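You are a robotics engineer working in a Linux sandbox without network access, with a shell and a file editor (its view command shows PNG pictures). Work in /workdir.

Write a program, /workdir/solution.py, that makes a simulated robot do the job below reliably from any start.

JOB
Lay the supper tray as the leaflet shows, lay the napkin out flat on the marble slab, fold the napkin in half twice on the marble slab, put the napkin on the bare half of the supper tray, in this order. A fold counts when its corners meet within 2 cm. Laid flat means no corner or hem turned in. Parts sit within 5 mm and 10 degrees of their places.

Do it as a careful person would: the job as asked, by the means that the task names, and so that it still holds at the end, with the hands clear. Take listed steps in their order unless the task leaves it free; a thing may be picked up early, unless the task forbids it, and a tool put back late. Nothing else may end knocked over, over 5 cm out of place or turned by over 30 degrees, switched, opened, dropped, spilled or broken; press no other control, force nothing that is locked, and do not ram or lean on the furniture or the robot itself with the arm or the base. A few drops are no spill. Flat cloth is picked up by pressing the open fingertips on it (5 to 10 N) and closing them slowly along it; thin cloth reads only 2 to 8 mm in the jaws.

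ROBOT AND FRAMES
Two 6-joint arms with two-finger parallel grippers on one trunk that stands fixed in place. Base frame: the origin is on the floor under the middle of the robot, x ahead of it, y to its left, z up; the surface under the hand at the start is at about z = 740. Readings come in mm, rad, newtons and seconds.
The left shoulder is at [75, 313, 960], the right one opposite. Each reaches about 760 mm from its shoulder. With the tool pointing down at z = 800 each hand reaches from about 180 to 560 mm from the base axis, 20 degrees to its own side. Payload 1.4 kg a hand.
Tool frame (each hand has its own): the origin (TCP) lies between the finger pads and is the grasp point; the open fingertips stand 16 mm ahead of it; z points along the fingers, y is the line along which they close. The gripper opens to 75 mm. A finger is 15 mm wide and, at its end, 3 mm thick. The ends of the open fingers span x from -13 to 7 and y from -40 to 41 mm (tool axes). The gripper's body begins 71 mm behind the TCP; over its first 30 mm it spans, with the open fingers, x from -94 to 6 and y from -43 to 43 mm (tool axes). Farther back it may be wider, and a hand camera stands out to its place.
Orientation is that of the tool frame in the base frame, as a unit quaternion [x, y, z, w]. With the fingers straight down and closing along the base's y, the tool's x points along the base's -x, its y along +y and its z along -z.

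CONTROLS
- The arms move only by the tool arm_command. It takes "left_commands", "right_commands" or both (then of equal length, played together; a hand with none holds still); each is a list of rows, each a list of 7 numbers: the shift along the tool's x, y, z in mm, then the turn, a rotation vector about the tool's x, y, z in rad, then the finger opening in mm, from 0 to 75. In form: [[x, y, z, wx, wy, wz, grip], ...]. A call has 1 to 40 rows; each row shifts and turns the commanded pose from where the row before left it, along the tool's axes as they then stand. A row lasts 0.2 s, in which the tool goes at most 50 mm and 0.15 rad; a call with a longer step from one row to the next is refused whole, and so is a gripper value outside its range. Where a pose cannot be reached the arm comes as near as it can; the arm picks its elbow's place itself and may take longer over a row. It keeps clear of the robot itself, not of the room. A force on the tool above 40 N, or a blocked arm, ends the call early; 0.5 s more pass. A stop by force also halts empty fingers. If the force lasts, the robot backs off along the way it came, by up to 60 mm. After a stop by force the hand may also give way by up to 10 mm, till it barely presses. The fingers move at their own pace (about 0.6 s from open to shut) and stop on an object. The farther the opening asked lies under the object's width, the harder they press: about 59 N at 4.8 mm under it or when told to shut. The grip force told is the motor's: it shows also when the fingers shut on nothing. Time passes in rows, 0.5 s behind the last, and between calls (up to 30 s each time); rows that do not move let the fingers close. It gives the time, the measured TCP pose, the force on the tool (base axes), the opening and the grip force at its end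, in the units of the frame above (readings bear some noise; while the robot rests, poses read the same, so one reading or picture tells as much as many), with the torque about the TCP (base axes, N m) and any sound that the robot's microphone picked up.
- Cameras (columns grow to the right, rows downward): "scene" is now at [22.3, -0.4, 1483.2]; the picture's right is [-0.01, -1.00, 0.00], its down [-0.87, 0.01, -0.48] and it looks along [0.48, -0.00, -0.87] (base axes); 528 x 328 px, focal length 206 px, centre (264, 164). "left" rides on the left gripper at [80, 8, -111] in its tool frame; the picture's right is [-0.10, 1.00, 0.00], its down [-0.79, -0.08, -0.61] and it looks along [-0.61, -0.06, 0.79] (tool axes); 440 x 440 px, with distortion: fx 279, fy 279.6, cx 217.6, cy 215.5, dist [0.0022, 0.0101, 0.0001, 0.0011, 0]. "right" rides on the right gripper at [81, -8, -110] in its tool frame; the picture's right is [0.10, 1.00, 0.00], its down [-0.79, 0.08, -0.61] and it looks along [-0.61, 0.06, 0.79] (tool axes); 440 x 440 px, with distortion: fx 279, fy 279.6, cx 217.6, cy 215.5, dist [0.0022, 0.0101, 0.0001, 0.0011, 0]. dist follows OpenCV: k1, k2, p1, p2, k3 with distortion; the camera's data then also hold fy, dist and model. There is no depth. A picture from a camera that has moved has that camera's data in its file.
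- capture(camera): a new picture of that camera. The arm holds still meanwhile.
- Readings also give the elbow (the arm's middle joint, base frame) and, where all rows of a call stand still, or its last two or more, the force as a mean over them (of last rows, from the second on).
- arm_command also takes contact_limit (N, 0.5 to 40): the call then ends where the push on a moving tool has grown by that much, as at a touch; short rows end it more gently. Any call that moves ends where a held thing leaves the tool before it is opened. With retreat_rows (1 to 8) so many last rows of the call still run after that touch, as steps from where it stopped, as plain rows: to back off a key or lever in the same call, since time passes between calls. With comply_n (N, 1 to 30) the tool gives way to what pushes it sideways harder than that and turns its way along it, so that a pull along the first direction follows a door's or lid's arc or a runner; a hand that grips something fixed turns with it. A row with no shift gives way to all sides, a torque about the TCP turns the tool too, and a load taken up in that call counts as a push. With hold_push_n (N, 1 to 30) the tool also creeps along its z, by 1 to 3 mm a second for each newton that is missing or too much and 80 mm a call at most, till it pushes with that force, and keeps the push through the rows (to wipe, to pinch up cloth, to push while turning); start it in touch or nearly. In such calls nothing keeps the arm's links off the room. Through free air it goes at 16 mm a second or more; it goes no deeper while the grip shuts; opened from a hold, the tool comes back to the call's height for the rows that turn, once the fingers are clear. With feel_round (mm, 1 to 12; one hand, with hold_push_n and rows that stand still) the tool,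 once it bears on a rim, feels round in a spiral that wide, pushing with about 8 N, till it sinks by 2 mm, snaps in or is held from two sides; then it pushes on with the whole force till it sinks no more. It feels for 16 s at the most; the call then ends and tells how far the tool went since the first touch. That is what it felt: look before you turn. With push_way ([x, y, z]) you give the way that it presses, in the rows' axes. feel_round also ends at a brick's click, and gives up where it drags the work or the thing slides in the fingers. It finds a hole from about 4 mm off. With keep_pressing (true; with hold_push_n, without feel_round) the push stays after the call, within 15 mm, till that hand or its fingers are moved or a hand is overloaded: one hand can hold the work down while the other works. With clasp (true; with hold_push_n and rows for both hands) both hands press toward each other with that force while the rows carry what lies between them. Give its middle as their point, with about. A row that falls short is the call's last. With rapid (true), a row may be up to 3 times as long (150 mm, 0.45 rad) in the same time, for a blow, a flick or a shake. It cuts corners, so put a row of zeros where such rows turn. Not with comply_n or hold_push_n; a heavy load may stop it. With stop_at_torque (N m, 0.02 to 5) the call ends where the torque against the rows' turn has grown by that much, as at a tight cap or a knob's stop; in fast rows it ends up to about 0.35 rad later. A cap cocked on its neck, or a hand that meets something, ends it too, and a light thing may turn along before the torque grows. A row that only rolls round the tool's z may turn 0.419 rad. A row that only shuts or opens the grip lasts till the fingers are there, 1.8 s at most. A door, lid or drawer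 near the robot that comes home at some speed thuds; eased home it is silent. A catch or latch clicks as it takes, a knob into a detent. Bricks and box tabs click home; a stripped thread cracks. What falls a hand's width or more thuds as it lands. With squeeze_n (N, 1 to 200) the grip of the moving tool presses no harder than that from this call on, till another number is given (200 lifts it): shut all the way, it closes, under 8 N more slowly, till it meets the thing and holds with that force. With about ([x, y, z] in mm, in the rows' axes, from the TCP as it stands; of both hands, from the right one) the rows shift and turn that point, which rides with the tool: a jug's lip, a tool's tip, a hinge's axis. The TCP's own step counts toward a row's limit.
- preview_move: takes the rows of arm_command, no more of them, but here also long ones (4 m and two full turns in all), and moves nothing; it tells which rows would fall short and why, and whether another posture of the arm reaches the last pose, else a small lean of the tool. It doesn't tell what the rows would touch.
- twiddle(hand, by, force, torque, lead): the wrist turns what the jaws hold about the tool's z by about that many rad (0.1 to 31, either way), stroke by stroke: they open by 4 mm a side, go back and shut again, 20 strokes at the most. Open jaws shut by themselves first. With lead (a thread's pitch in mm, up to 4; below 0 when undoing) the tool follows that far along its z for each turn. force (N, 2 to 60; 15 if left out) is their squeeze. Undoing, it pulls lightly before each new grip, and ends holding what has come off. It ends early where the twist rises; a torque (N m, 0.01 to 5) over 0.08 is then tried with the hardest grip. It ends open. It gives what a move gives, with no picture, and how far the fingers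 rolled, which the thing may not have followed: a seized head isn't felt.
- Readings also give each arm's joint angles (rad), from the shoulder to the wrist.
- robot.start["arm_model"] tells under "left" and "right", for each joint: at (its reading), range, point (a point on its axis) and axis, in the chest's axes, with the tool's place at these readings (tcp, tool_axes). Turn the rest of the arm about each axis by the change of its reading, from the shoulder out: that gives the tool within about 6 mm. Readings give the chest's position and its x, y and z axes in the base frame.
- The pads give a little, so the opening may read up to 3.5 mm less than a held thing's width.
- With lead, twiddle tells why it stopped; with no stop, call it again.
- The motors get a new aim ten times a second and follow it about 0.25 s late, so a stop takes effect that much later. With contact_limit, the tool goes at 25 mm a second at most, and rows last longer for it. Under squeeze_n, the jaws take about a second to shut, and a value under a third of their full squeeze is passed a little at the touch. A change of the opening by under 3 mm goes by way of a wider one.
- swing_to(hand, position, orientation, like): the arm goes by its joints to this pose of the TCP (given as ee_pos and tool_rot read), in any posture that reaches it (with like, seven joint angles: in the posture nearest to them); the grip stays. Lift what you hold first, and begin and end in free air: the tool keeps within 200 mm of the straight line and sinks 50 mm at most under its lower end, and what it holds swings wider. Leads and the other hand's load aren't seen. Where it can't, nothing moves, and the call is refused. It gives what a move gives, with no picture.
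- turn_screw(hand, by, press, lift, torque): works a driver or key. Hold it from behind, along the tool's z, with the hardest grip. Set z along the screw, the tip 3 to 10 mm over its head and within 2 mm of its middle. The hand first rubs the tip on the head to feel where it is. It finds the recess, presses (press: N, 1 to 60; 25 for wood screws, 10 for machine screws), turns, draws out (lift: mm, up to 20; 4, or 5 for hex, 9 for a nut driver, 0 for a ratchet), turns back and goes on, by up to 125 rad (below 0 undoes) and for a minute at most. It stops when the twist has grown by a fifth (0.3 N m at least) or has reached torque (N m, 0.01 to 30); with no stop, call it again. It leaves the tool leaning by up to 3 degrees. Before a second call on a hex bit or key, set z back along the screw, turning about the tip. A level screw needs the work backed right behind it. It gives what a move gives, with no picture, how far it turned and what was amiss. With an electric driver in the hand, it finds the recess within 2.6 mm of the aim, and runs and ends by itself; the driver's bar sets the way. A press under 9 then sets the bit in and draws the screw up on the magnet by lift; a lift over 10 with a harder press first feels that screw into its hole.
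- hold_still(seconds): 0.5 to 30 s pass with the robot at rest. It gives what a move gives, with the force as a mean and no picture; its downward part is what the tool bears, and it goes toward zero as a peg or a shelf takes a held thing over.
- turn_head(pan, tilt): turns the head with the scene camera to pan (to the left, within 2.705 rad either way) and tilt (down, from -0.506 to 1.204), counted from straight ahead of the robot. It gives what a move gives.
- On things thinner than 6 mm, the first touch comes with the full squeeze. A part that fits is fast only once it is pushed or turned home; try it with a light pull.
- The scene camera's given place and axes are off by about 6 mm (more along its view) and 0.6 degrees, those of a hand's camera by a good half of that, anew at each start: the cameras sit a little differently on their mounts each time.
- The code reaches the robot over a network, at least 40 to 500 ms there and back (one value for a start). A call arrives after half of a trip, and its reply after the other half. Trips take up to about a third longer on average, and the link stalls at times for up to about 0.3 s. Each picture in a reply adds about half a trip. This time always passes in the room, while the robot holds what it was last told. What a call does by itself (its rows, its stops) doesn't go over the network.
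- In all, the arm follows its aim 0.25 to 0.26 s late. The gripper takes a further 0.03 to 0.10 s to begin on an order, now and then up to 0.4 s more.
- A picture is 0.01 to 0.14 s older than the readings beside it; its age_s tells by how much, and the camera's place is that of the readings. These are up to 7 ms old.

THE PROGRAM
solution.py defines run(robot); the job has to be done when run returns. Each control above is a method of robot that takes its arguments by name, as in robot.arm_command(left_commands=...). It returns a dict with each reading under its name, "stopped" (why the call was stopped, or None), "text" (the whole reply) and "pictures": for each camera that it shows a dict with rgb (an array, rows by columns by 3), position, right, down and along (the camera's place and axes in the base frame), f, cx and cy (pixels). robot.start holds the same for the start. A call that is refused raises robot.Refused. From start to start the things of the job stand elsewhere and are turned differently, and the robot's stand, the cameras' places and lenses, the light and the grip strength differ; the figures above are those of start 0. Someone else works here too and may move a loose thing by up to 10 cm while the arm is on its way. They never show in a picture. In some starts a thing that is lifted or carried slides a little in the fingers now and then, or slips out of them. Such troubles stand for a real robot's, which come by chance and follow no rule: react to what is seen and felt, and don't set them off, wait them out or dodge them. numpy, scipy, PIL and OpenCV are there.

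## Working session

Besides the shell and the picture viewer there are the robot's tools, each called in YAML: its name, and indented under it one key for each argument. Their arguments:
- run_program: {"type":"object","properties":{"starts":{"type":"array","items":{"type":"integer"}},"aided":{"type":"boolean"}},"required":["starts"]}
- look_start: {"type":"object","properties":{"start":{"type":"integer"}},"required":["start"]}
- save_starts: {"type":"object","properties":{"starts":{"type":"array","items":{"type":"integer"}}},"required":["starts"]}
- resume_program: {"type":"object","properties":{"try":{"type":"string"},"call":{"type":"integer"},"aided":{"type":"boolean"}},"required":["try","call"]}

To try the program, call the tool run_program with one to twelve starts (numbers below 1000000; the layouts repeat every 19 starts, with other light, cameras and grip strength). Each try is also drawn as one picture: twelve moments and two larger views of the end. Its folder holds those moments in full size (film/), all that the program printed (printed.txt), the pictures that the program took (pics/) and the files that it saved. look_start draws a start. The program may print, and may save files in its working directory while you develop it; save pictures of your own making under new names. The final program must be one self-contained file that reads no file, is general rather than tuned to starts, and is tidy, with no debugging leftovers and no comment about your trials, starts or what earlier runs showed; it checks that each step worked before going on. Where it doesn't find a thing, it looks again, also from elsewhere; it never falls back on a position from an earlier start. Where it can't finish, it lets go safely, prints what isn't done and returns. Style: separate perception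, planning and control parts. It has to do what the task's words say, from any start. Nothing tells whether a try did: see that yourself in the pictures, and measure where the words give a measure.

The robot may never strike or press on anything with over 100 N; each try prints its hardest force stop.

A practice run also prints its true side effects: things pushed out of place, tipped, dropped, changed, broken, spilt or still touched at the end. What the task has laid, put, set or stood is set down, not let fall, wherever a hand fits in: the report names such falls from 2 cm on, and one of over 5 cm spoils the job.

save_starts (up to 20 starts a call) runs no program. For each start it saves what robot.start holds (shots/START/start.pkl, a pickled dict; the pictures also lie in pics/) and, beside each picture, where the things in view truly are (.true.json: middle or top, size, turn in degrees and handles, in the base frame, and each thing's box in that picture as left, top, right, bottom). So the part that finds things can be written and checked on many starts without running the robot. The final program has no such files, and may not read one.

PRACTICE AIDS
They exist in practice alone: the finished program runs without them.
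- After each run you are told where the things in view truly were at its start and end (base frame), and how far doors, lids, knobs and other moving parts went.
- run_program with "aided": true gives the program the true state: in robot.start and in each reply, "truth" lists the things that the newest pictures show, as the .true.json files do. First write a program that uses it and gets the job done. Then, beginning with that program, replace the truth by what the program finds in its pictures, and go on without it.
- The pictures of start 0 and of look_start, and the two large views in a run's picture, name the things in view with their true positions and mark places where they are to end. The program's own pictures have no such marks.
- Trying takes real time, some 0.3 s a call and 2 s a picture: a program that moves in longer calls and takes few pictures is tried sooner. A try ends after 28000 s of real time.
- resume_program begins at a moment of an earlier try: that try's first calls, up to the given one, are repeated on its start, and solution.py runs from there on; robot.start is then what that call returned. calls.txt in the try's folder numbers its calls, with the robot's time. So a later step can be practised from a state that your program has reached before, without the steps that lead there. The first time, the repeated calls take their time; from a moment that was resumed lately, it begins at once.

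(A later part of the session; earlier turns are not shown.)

View /workdir/tmp/a.png

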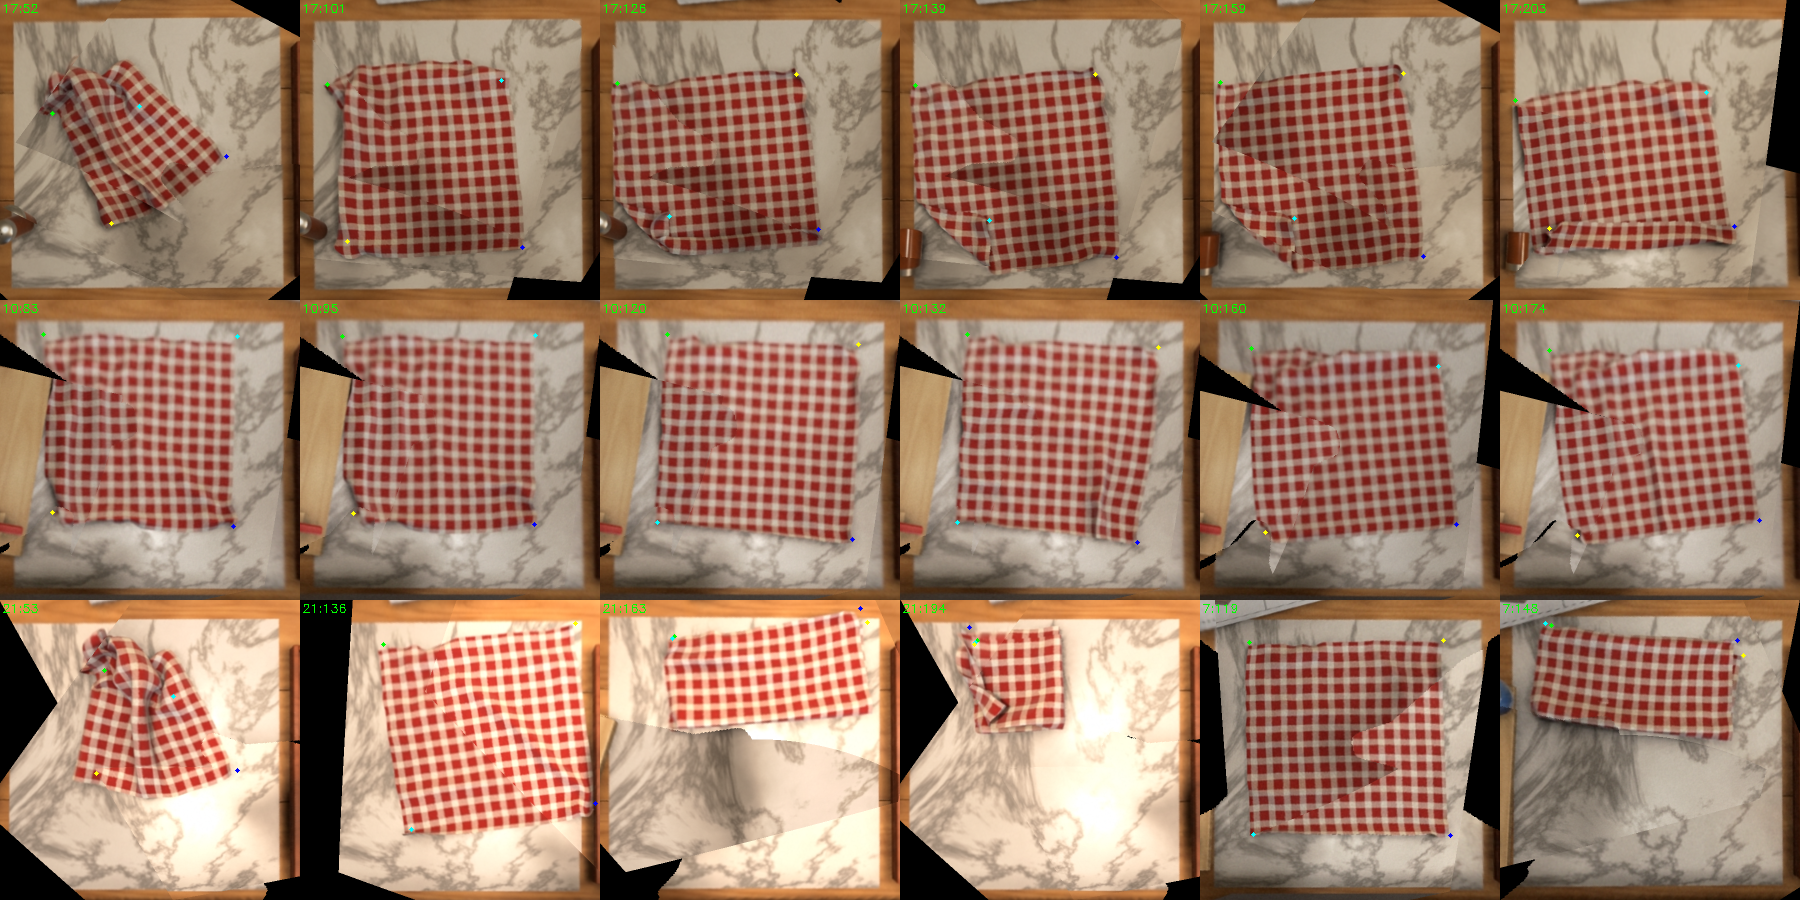

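```bash
cd /workdir && wc -l dev/*.py && cat b.sh
```

```text
    79 dev/ba.py
    29 dev/devlog.py
     4 dev/ed.py
    39 dev/fake.py
    41 dev/fit.py
    24 dev/fit2.py
    11 dev/fl.py
    52 dev/kin0.py
    36 dev/lag.py
    18 dev/lays.py
     7 dev/lg.py
    16 dev/ov.py
    19 dev/oz.py
   253 dev/p0_geometry.py
   218 dev/p1_views.py
   117 dev/p3_napkin.py
   123 dev/p4_planning.py
   101 dev/p5_clothplan.py
   154 dev/p6_control.py
   128 dev/p7_hands.py
   191 dev/p9_cloth.py
    14 dev/pv.py
    14 dev/rel.py
    21 dev/st.py
    41 dev/stiff.py
     9 dev/stops.py
    24 dev/vw.py
    62 dev/x_base.py
    45 dev/x_cal.py
    19 dev/x_close.py
    23 dev/x_cloth.py
    75 dev/x_clothlib.py
    56 dev/x_lib2.py
    40 dev/x_pin.py
     6 dev/x_prev.py
  2109 total
cd /workdir/dev; cat p[0-9]*.py x_base.py "$@" devlog.py > ../solution.py; python3 -m py_compile ../solution.py; date
rm -rf /workdir/tmp/lock*
```

```bash
cd /workdir && cat dev/p0_geometry.py dev/p1_views.py
```

```text
"""Lays the supper tray, then flattens the napkin, folds it twice and puts it on the tray.

Parts: geometry, perception, planning, control and the job. Lengths are in mm, angles in rad."""

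import cv2
import numpy as np
from scipy import ndimage
from scipy.optimize import least_squares
from scipy.sparse.csgraph import dijkstra
from scipy.spatial.transform import Rotation

# ======================================================================================
# Geometry
# ======================================================================================

TABLE_Z = 740.0
JOINTS = [0, 1, 3, 4, 5, 6]          # the third of the seven readings is no joint
UP = np.array([0.0, 0.0, 1.0])


class Trouble(Exception):
    """A step could not be done as planned."""


def norm(v):
    return np.linalg.norm(v, axis=-1)


def unit(v):
    return np.asarray(v, float) / np.maximum(norm(v), 1e-9)[..., None]


def turn(vector):
    """Rotation matrices of rotation vectors."""
    vector = np.asarray(vector, float)
    return Rotation.from_rotvec(vector.reshape(-1, 3)).as_matrix().reshape(vector.shape + (3,))


def turn_vector(matrix):
    return Rotation.from_matrix(matrix.reshape(-1, 3, 3)).as_rotvec().reshape(matrix.shape[:-1])


def about(axis, angle):
    return turn(np.asarray(angle, float)[..., None] * axis)


def apply(matrix, vector):
    return (matrix @ np.asarray(vector, float)[..., None])[..., 0]


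def wrap(angle, period=2 * np.pi):
    return (angle + period / 2) % period - period / 2


def heading(v):
    return np.arctan2(np.asarray(v)[..., 1], np.asarray(v)[..., 0])


def way(angle):
    return np.stack([np.cos(angle), np.sin(angle), np.zeros_like(angle)], -1)


def at_height(point, z):
    return np.stack(np.broadcast_arrays(np.asarray(point)[..., 0], np.asarray(point)[..., 1], z), -1).astype(float)


def combinations(*ranges):
    return [grid.ravel() for grid in np.meshgrid(*ranges, indexing="ij")]


def resample(rows, marks, count):
    """So many rows, evenly spaced by their rising marks."""
    return np.array([np.interp(np.linspace(marks[0], marks[-1], count), marks, column) for column in rows.T]).T


def tool_axes(yaw, tilt=0.0):
    """Fingers down, the hand's back toward the heading yaw, the tips swung that way by tilt."""
    return about(UP, yaw) @ about([0, 1, 0], np.pi - np.asarray(tilt))


def camera_axes(picture):
    return turn(turn_vector(np.array([picture["right"], picture["down"], picture["along"]]).T))


class Kinematics:
    """One arm's joints, from the model that the robot gives. All methods take arrays of poses too."""

    MARGIN = 0.09
    LEVEL = np.array([0, 0, np.pi / 2, 0, np.pi / 2, 0])    # the posture with the tool pointing along x

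    def __init__(self, start, side):
        model = start["arm_model"][side]
        chest, origin = np.array(start["chest axes"]).T, np.array(start["chest position"])
        self.at = np.array(model["at"])[JOINTS]
        limits = np.array(model["range"])[JOINTS]
        self.low, self.high = limits[:, 0] + self.MARGIN, limits[:, 1] - self.MARGIN
        self.points = np.array(model["point"])[JOINTS] @ chest.T + origin
        self.axes = unit(np.array(model["axis"])[JOINTS] @ chest.T)
        self.tcp = chest @ model["tcp"] + origin
        self.tool = turn(turn_vector(chest @ np.array(model["tool_axes"]).T))
        self.base = self.points[0]
        self.level = self.chain(self.LEVEL)

    def chain(self, q):
        """The tool's place and axes, and each joint's point and axis."""
        steps = about(self.axes, q - self.at)
        rot, shift, points, axes = np.eye(3) + 0 * steps[..., 0, :, :], 0.0, [], []
        for joint, (point, axis) in enumerate(zip(self.points, self.axes)):
            points.append(rot @ point + shift)
            axes.append(rot @ axis)
            rot = rot @ steps[..., joint, :, :]
            shift = points[-1] - rot @ point
        return rot @ self.tcp + shift, rot @ self.tool, np.stack(points, -2), np.stack(axes, -2)

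    def pose(self, q):
        return self.chain(q)[:2]

    def bearing(self, point):
        return heading(np.asarray(point)[..., :2] - self.base[:2])

    def solve(self, place, axes):
        """Joint angles for a pose with the elbow up, whatever the joints' limits; NaN if it is too far."""
        tcp, tool, points, joint_axes = self.level
        wrist0 = at_height(points[4], points[5, 2])
        wrist = place + axes @ (tool.T @ (wrist0 - tcp))
        yaw = self.bearing(wrist) - self.bearing(wrist0)
        rest = about(UP, -yaw) @ axes @ tool.T
        pitch = np.arctan2(-rest[..., 2, 0], rest[..., 0, 0])
        swing = np.arcsin(np.clip(rest[..., 1, 0], -1, 1))
        roll = np.arctan2(-rest[..., 1, 2], rest[..., 1, 1])
        shoulder, elbow, bend, end0, end = [norm(p[..., :2] - self.base[:2]) - 1j * p[..., 2]
                                            for p in (*points[1:4], wrist0, wrist)]
        upper, fore = elbow - shoulder, bend - elbow
        span = end - (end0 - bend) * np.exp(1j * pitch) - shoulder
        with np.errstate(invalid="ignore"):
            lift = np.arccos((abs(upper) ** 2 + abs(span) ** 2 - abs(fore) ** 2) / (2 * abs(upper * span)))
        first = np.angle(span / upper) - lift
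        second = np.angle((span - upper * np.exp(1j * np.nan_to_num(first))) / fore)
        return self.LEVEL + np.stack([yaw * joint_axes[0, 2], wrap(first), wrap(second - first), wrap(pitch - second),
                                      swing * joint_axes[4, 2], roll * joint_axes[5, 0]], -1)


class ArmModel:
    """Where a hand and its camera truly are at given motor angles.

    The 15 errors are joint offsets, a shift of the base, and a shift and a turn of the camera."""

    SPREAD = np.r_[np.radians([0.6, 0.4, 0.4, 3, 3, 3]), 20, 20, 8, 3.5, 3.5, 3.5, np.radians([0.25] * 3)]
    BACKLASH = np.radians([0.2, 0.08, 0.05, 0.09, 0.14, 0.1])

    def __init__(self, start, side):
        self.side, self.kin = side, Kinematics(start, side)
        picture = start["pictures"][side]
        self.mount_place = self.kin.tool.T @ (picture["position"] - self.kin.tcp)
        self.mount_axes = self.kin.tool.T @ camera_axes(picture)
        self.errors = np.zeros(15)

    def pose(self, q):
        place, axes = self.kin.pose(q + self.errors[:6])
        return place + self.errors[6:9], axes

    def solve(self, place, axes, spare=0.03):
        """Motor angles for true poses, and whether the arm can take them neither stretched out nor folded up."""
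        q = self.kin.solve(place - self.errors[6:9], axes) - self.errors[:6]
        within = ((q > self.kin.low + spare) & (q < self.kin.high - spare)).all(-1)
        return np.nan_to_num(q), within & (np.abs(q[..., 2] - 1.55) < 1.28 - 6 * spare)

    def mount(self):
        return self.mount_place + self.errors[9:12], turn(self.errors[12:]) @ self.mount_axes

    def camera(self, q):
        (place, axes), (offset, mount) = self.pose(q), self.mount()
        return place + axes @ offset, axes @ mount

    def camera_jacobian(self, q):
        """Shift and turn of the camera for a change of each error."""
        place, axes, points, joint_axes = self.kin.chain(q + self.errors[:6])
        jac = np.zeros((6, 15))
        jac[:3, :6] = np.cross(joint_axes, place + axes @ self.mount()[0] - points).T
        jac[3:, :6], jac[:3, 6:9], jac[:3, 9:12], jac[3:, 12:] = joint_axes.T, np.eye(3), axes, axes
        return jac

    def balls(self, q, opening, true=True):
        """Middles and radii of balls that fill the fingers, the hand and the arm: truly, or as the robot reads them."""
        place, axes, points, joint_axes = self.kin.chain(q + true * self.errors[:6])
        hand = hand_balls(opening, self.mount_place[1])
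        shoulder, elbow, bend, wrist = np.moveaxis(points[..., 1:5, :], -2, 0)
        outward = joint_axes[..., 4, :] * self.kin.level[3][4, 2]
        links = [(wrist + 15 * outward, 42), (bend, 42)]
        links += [(bend + (elbow - bend) * t, 48) for t in (0.25, 0.5, 0.75, 1)]
        links += [(elbow + (shoulder - elbow) * t, 42) for t in (0.2, 0.4, 0.6, 0.8, 1)]
        links += [(points[..., 0, :], 45)]
        middles = np.concatenate([place[..., None, :] + hand[:, :3] @ np.swapaxes(axes, -1, -2),
                                  np.stack([link[0] for link in links], -2)], -2)
        return middles + true * self.errors[6:9], np.r_[hand[:, 3], [link[1] for link in links]]


FINGERTIP = np.array([6.5, 1.7, 15.5])      # the shut +y finger's end as the hand's camera sees it
TIPS = np.array([2.0, 0.0, 16.0])           # the point between the fingertips
FINGER_SECTIONS = [(16, -3, 7, 2.5), (-16, -26, 8, 6.5), (-53, -70, 8, 23), (-70, -90, 8, 25)]  # z, x from, x to, thickness
FINGER_BALLS, HAND_BALLS, UPPER_ARM_BALLS = slice(0, 30), slice(0, 45), slice(-6, None)


def hand_balls(opening, camera_y):
    """Rows of x, y, z and radius in tool axes."""
    finger = [(4.5, 13.5, 2.5), (-1, 13.5, 2.5), (4, 4, 3), (-8, 4, 3), (4, -7, 3.5), (-15, -7, 3.5), (3, -19, 4.5),
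              (-10, -19, 4.5), (-24, -19, 4.5), (0, -35, 8), (-18, -35, 8), (-37, -35, 8), (-4, -59, 14), (-40, -59, 14),
              (-78, -61, 14)]
    balls = [(x, side * (opening / 2 + r - 0.7), z, r) for x, z, r in finger for side in (-1, 1)]
    balls += [(x, y, -76, 15) for x in (-10, -44, -78) for y in (-34, 0, 34)]
    balls += [(-44, 0, -105, 34), (-44, 0, -135, 33), (-44, 0, -166, 35), (10, 0, -120, 10), (45, 0, -120, 10),
              (88, camera_y, -120, 21)]
    return np.array(balls, float)


def hand_hulls(opening):
    """Convex pieces of the gripper in tool axes: two for each finger, then the body."""
    hulls = []
    for side in (-1, 1):
        for pair in zip(FINGER_SECTIONS, FINGER_SECTIONS[1:]):
            hulls.append([[x, side * (opening / 2 + y), z] for z, x0, x1, thick in pair
                          for x in (x0, x1) for y in (0, thick)])
    hulls.append([[x, y, z] for x in (-92, -12) for y in (-48, 48) for z in (-62, -100)])
    hulls.append([[x, y + opening / 2, z] for x in (-12, 8) for y in (-37, 26) for z in (-62, -75)])
    return [np.array(h, float) for h in hulls]


class Box:
    def __init__(self, middle, half, axes=np.eye(3)):
        self.middle, self.half, self.axes = np.asarray(middle, float), np.asarray(half, float), axes

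    def distance(self, points):
        beyond = np.abs((points - self.middle) @ self.axes) - self.half
        return norm(np.maximum(beyond, 0)) + np.minimum(beyond.max(-1), 0)


class Cylinder:
    def __init__(self, foot, axis, length, radius):
        self.middle, self.axis, self.half = foot + axis * length / 2, axis, np.array([length / 2, radius])

    def distance(self, points):
        along = (points - self.middle) @ self.axis
        beyond = np.stack([np.abs(along), norm(points - self.middle - along[..., None] * self.axis)], -1) - self.half
        return norm(np.maximum(beyond, 0)) + np.minimum(beyond.max(-1), 0)


class Balls:
    def __init__(self, middles, radii):
        self.middles, self.radii = middles, radii

    def distance(self, points):
        squares = (points ** 2).sum(-1)[..., None] - 2 * points @ self.middles.T + (self.middles ** 2).sum(-1)
        return (np.sqrt(np.abs(squares)) - self.radii).min(-1)


# ======================================================================================
# Perception: pictures and calibration
# ======================================================================================

class Grid:
    """A level raster; rows run along x, columns along y."""

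    def __init__(self, low, high, step=1.0):
        self.low, self.step = np.asarray(low, float)[:2], step
        self.shape = tuple(np.ceil((np.asarray(high)[:2] - self.low) / step).astype(int))

    def points(self, z=TABLE_Z):
        x, y = np.indices(self.shape) * self.step + self.low[:, None, None]
        return np.stack([x, y, np.full(self.shape, z)], -1)

    def place(self, pixels):
        return np.asarray(pixels, float)[..., ::-1] * self.step + self.low

    def pixel(self, places):
        return ((np.asarray(places)[..., :2] - self.low) / self.step)[..., ::-1]


def sample(image, pixels, outside=0):
    """The image's values at pixels of any shape."""
    flat = np.asarray(pixels, np.float32).reshape(-1, 2)
    padded = np.resize(flat, (len(flat) // 512 + 1, 512, 2))
    values = cv2.remap(image, padded, None, cv2.INTER_LINEAR, borderValue=(outside,) * 4)
    return values.reshape(-1, *image.shape[2:])[:len(flat)].reshape(np.shape(pixels)[:-1] + image.shape[2:])


def disc(radius):
    return cv2.getStructuringElement(cv2.MORPH_ELLIPSE, (2 * int(radius) + 1,) * 2)


def blur(image, sigma):
    return cv2.GaussianBlur(np.asarray(image, np.float32), (0, 0), sigma)


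class View:
    """A hand camera's picture and where it was taken from."""

    def __init__(self, picture, model, q, opening):
        self.rgb = np.ascontiguousarray(picture["rgb"])
        self.matrix = np.array([[picture["f"], 0, picture["cx"]],
                                [0, picture.get("fy", picture["f"]), picture["cy"]], [0, 0, 1]])
        self.dist = np.array(picture.get("dist", np.zeros(5)), float)
        self.model, self.q, self.opening = model, q, opening
        self.slack = np.zeros(6)
        self.locate()
        self.logs = np.log(blur(self.rgb, 0.7) + 6)
        self.redness = self.logs @ np.float32([1, -2, 1])   # hardly changed by the light's warmth

    def locate(self):
        self.tool = self.model.pose(self.q + self.slack)
        self.place, self.axes = self.model.camera(self.q + self.slack)

    def project(self, points):
        return self.pixels((np.asarray(points) - self.place) @ self.axes)

    def pixels(self, local):
        depth = np.maximum(local[..., 2], 1.0)
        x, y = local[..., 0] / depth, local[..., 1] / depth
        k1, k2, p1, p2 = self.dist[:4]
        r2 = x * x + y * y
        near = r2 < 4
        radial = 1 + near * (k1 * r2 + k2 * r2 * r2)
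        u = x * radial + near * (2 * p1 * x * y + p2 * (r2 + 2 * x * x))
        v = y * radial + near * (p1 * (r2 + 2 * y * y) + 2 * p2 * x * y)
        return np.stack([u, v], -1) * self.matrix.diagonal()[:2] + self.matrix[:2, 2]

    def local_rays(self, pixels):
        flat = cv2.undistortPoints(np.array(pixels, float).reshape(-1, 1, 2), self.matrix, self.dist)
        return np.c_[flat.reshape(-1, 2), np.ones(len(flat))].reshape(np.shape(pixels)[:-1] + (3,))

    def on_level(self, pixels, z=TABLE_Z):
        rays = self.local_rays(pixels) @ self.axes.T
        return self.place + rays * ((z - self.place[2]) / np.minimum(rays[..., 2:], -1e-3))

    def free(self, margin=2):
        """1 where the picture shows something else than the own gripper."""
        mask = np.zeros(self.rgb.shape[:2], np.uint8)
        for hull in hand_hulls(self.opening):
            pixels = self.project(hull @ self.tool[1].T + self.tool[0])
            cv2.fillConvexPoly(mask, cv2.convexHull(np.int32(np.round(pixels))), 1)
        return 1 - cv2.dilate(mask, disc(margin))


def mosaic(views, points, layer):
    """A layer's values at the points, each from the view that sees it best, and which points are seen at all."""
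    values, best = 0.0, np.zeros(points.shape[:-1])
    for view in views:
        pixels, rays = view.project(points), view.place - points
        merit = (sample(np.float32(view.free(8)), pixels) > 0.99) * rays[..., 2] ** 2 / norm(rays) ** 3
        more = sample(layer(view), pixels)
        values = np.where((merit > best).reshape(best.shape + (1,) * (more.ndim - best.ndim)), more, values)
        best = np.maximum(best, merit)
    return values, best > 0


def find_fingertips(views):
    """Pixels of the two open fingertips: the fingers stay dark while the background changes."""
    zoom = 4
    bright = np.max([blur(v.rgb[..., 0], 0.6) for v in views], 0)
    view, tips = views[0], []
    for side in (-1, 1):
        tip = (FINGERTIP + [0, view.opening / 2, 0]) * [1, side, 1]
        left, top = np.int32(view.project(view.tool[0] + view.tool[1] @ tip)) - 30
        patch = cv2.resize(bright[top:top + 80, left:left + 60], None, fx=zoom, fy=zoom, interpolation=cv2.INTER_CUBIC)
        labels, _ = ndimage.label(patch < (np.percentile(patch, 4) + np.percentile(patch, 65)) / 2)
        rows, columns = np.nonzero(labels == np.bincount(labels[-1], minlength=2)[1:].argmax() + 1)
        if len(rows) > 1000 and rows.min() > 0:
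            pixel = np.array([columns[rows < rows.min() + 10].mean() + 0.5, rows.min()]) / zoom - 0.5
            tips.append((tip, view.local_rays(pixel + [left, top])))
    return tips


class Calibration:
    """Finds both arms' errors from the table's texture in overlapping pictures, and from the fingertips."""

    SLACK = np.radians([0.12, 0.08, 0.08, 0.15, 0.15, 0.15])

    def __init__(self, models):
        self.models, self.views, self.tips = list(models), [], {}
        self.features, self.pairs, self.rays = [], [], []
        self.sift = cv2.SIFT_create(1200, contrastThreshold=0.01)

    def add(self, view):
        middle = view.on_level([220, 130])
        grid = Grid(np.maximum(middle[:2] - 380, [150, -2000]), np.minimum(middle[:2] + 380, [800, 2000]))
        if min(grid.shape) < 100:
            return
        points = grid.points()
        pixels = view.project(points)
        smooth = blur(view.rgb, 1.5)
        red = (smooth[..., 0] > 1.9 * smooth[..., 1]) & (smooth[..., 2] > 0.55 * smooth[..., 1])
        usable = view.free(16) & (cv2.dilate(np.uint8(red | (smooth.max(2) < 50)), disc(7)) == 0)
        mask = (sample(usable, pixels) > 0) & (np.linalg.norm(points - view.place, axis=2) < 2 * (view.place[2] - TABLE_Z))
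        grey = sample(cv2.cvtColor(view.rgb, cv2.COLOR_RGB2GRAY), pixels)
        keys, codes = self.sift.detectAndCompute(grey, cv2.erode(np.uint8(mask), disc(5)))
        if len(keys) < 20:
            return
        places = grid.place([k.pt for k in keys])
        rays = view.local_rays(view.project(np.c_[places, np.full(len(places), TABLE_Z)]))
        for index, (other_places, other_rays, other_codes) in enumerate(self.features):
            found = np.array([(a.queryIdx, a.trainIdx) for a, b in cv2.BFMatcher().knnMatch(codes, other_codes, k=2)
                              if a.distance < 0.78 * b.distance
                              and np.abs(places[a.queryIdx] - other_places[a.trainIdx]).max() < 110])
            if len(found) >= 12:
                _, good = cv2.findHomography(places[found[:, 0]], other_places[found[:, 1]], cv2.RANSAC, 1.6)
                found = found[good.ravel() > 0]
            if len(found) >= 12:
                for a, b in found[::len(found) // 50 + 1]:
                    self.pairs.append((len(self.views), index))
                    self.rays.append((rays[a], other_rays[b]))
        self.views.append(view)
        self.features.append((places, rays, codes))

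    def solve(self, scales=(30, 15, 8, 4, 2, 1.2, 0.8, 0.6, 0.6, 0.6)):
        """Refines the errors; gives the median mismatch in pixels."""
        pairs, rays = np.array(self.pairs), np.array(self.rays)
        spread = np.concatenate([ArmModel.SPREAD] * 2 + [self.SLACK] * len(self.views))
        for scale in scales:
            state = np.concatenate([m.errors for m in self.models] + [v.slack for v in self.views])
            miss, jac = self._match_terms(pairs, rays)
            weight = np.repeat(1 / (1 + (miss ** 2).sum(1) / scale ** 2), 2) / 0.6
            rows, misses = [jac * weight[:, None], np.diag(1 / spread)], [miss.ravel() * weight, state / spread]
            for index, model in enumerate(self.models):
                own, own_jac = numeric_jacobian(lambda errors: self._own_terms(model, errors), model.errors,
                                                1e-3 * ArmModel.SPREAD)
                rows.append(np.pad(own_jac, ((0, 0), (15 * index, len(state) - 15 * index - 15))))
                misses.append(own)
            rows = np.vstack(rows)
            state = state - np.linalg.solve(rows.T @ rows, rows.T @ np.concatenate(misses))
            for model, errors in zip(self.models, state[:30].reshape(2, 15)):
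                model.errors = errors
            for view, slack in zip(self.views, state[30:].reshape(-1, 6)):
                view.slack = slack
                view.locate()
        return float(np.median(np.linalg.norm(miss, axis=1)))

    def _match_terms(self, pairs, rays):
        """How far apart the two rays of each match meet the table, and the derivatives of that."""
        count = len(self.views)
        chain = np.zeros((count, 6, 30 + 6 * count))
        for index, view in enumerate(self.views):
            first, camera = 15 * self.models.index(view.model), view.model.camera_jacobian(view.q)
            chain[index, :, first:first + 15] = camera
            chain[index, :, 30 + 6 * index:36 + 6 * index] = camera[:, :6]
        origins = np.array([v.place for v in self.views])[pairs]
        ways = np.einsum("nkij,nkj->nki", np.array([v.axes for v in self.views])[pairs], rays)
        reach = ways * (TABLE_Z - origins[..., 2:]) / ways[..., 2:]
        flatten = np.eye(3)[:2] - (ways[..., :2] / ways[..., 2:])[..., None] * UP
        local = np.concatenate([flatten, np.cross(reach[:, :, None], flatten)], -1)
        pixel = ((reach ** 2).sum(2) / -reach[..., 2]).mean(1) / self.views[0].matrix[0, 0]
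        jac = np.zeros((len(pairs), 2, count, 6))
        jac[np.arange(len(pairs)), :, pairs[:, 0]] = local[:, 0]
        jac[np.arange(len(pairs)), :, pairs[:, 1]] = -local[:, 1]
        hits = (origins + reach)[..., :2]
        jac = (jac / pixel[:, None, None, None]).reshape(-1, 6 * count) @ chain.reshape(6 * count, -1)
        return (hits[:, 0] - hits[:, 1]) / pixel[:, None], jac

    def _own_terms(self, model, errors):
        """The fingertips show where they should, and the hand is near its reading at the start."""
        kept, model.errors = model.errors, errors
        terms = [(model.pose(model.kin.at)[0] - model.kin.tcp) / 5.0]
        place, axes = model.mount()
        for tip, ray in self.tips.get(model.side, []):
            local = (tip - place) @ axes
            terms.append((local[:2] / local[2] - ray[:2]) / 0.002)
        model.errors = kept
        return np.concatenate(terms)


def numeric_jacobian(function, x, steps):
    value = function(x)
    return value, np.array([(function(x + d) - value) / s for d, s in zip(np.diag(steps), steps)]).T
```

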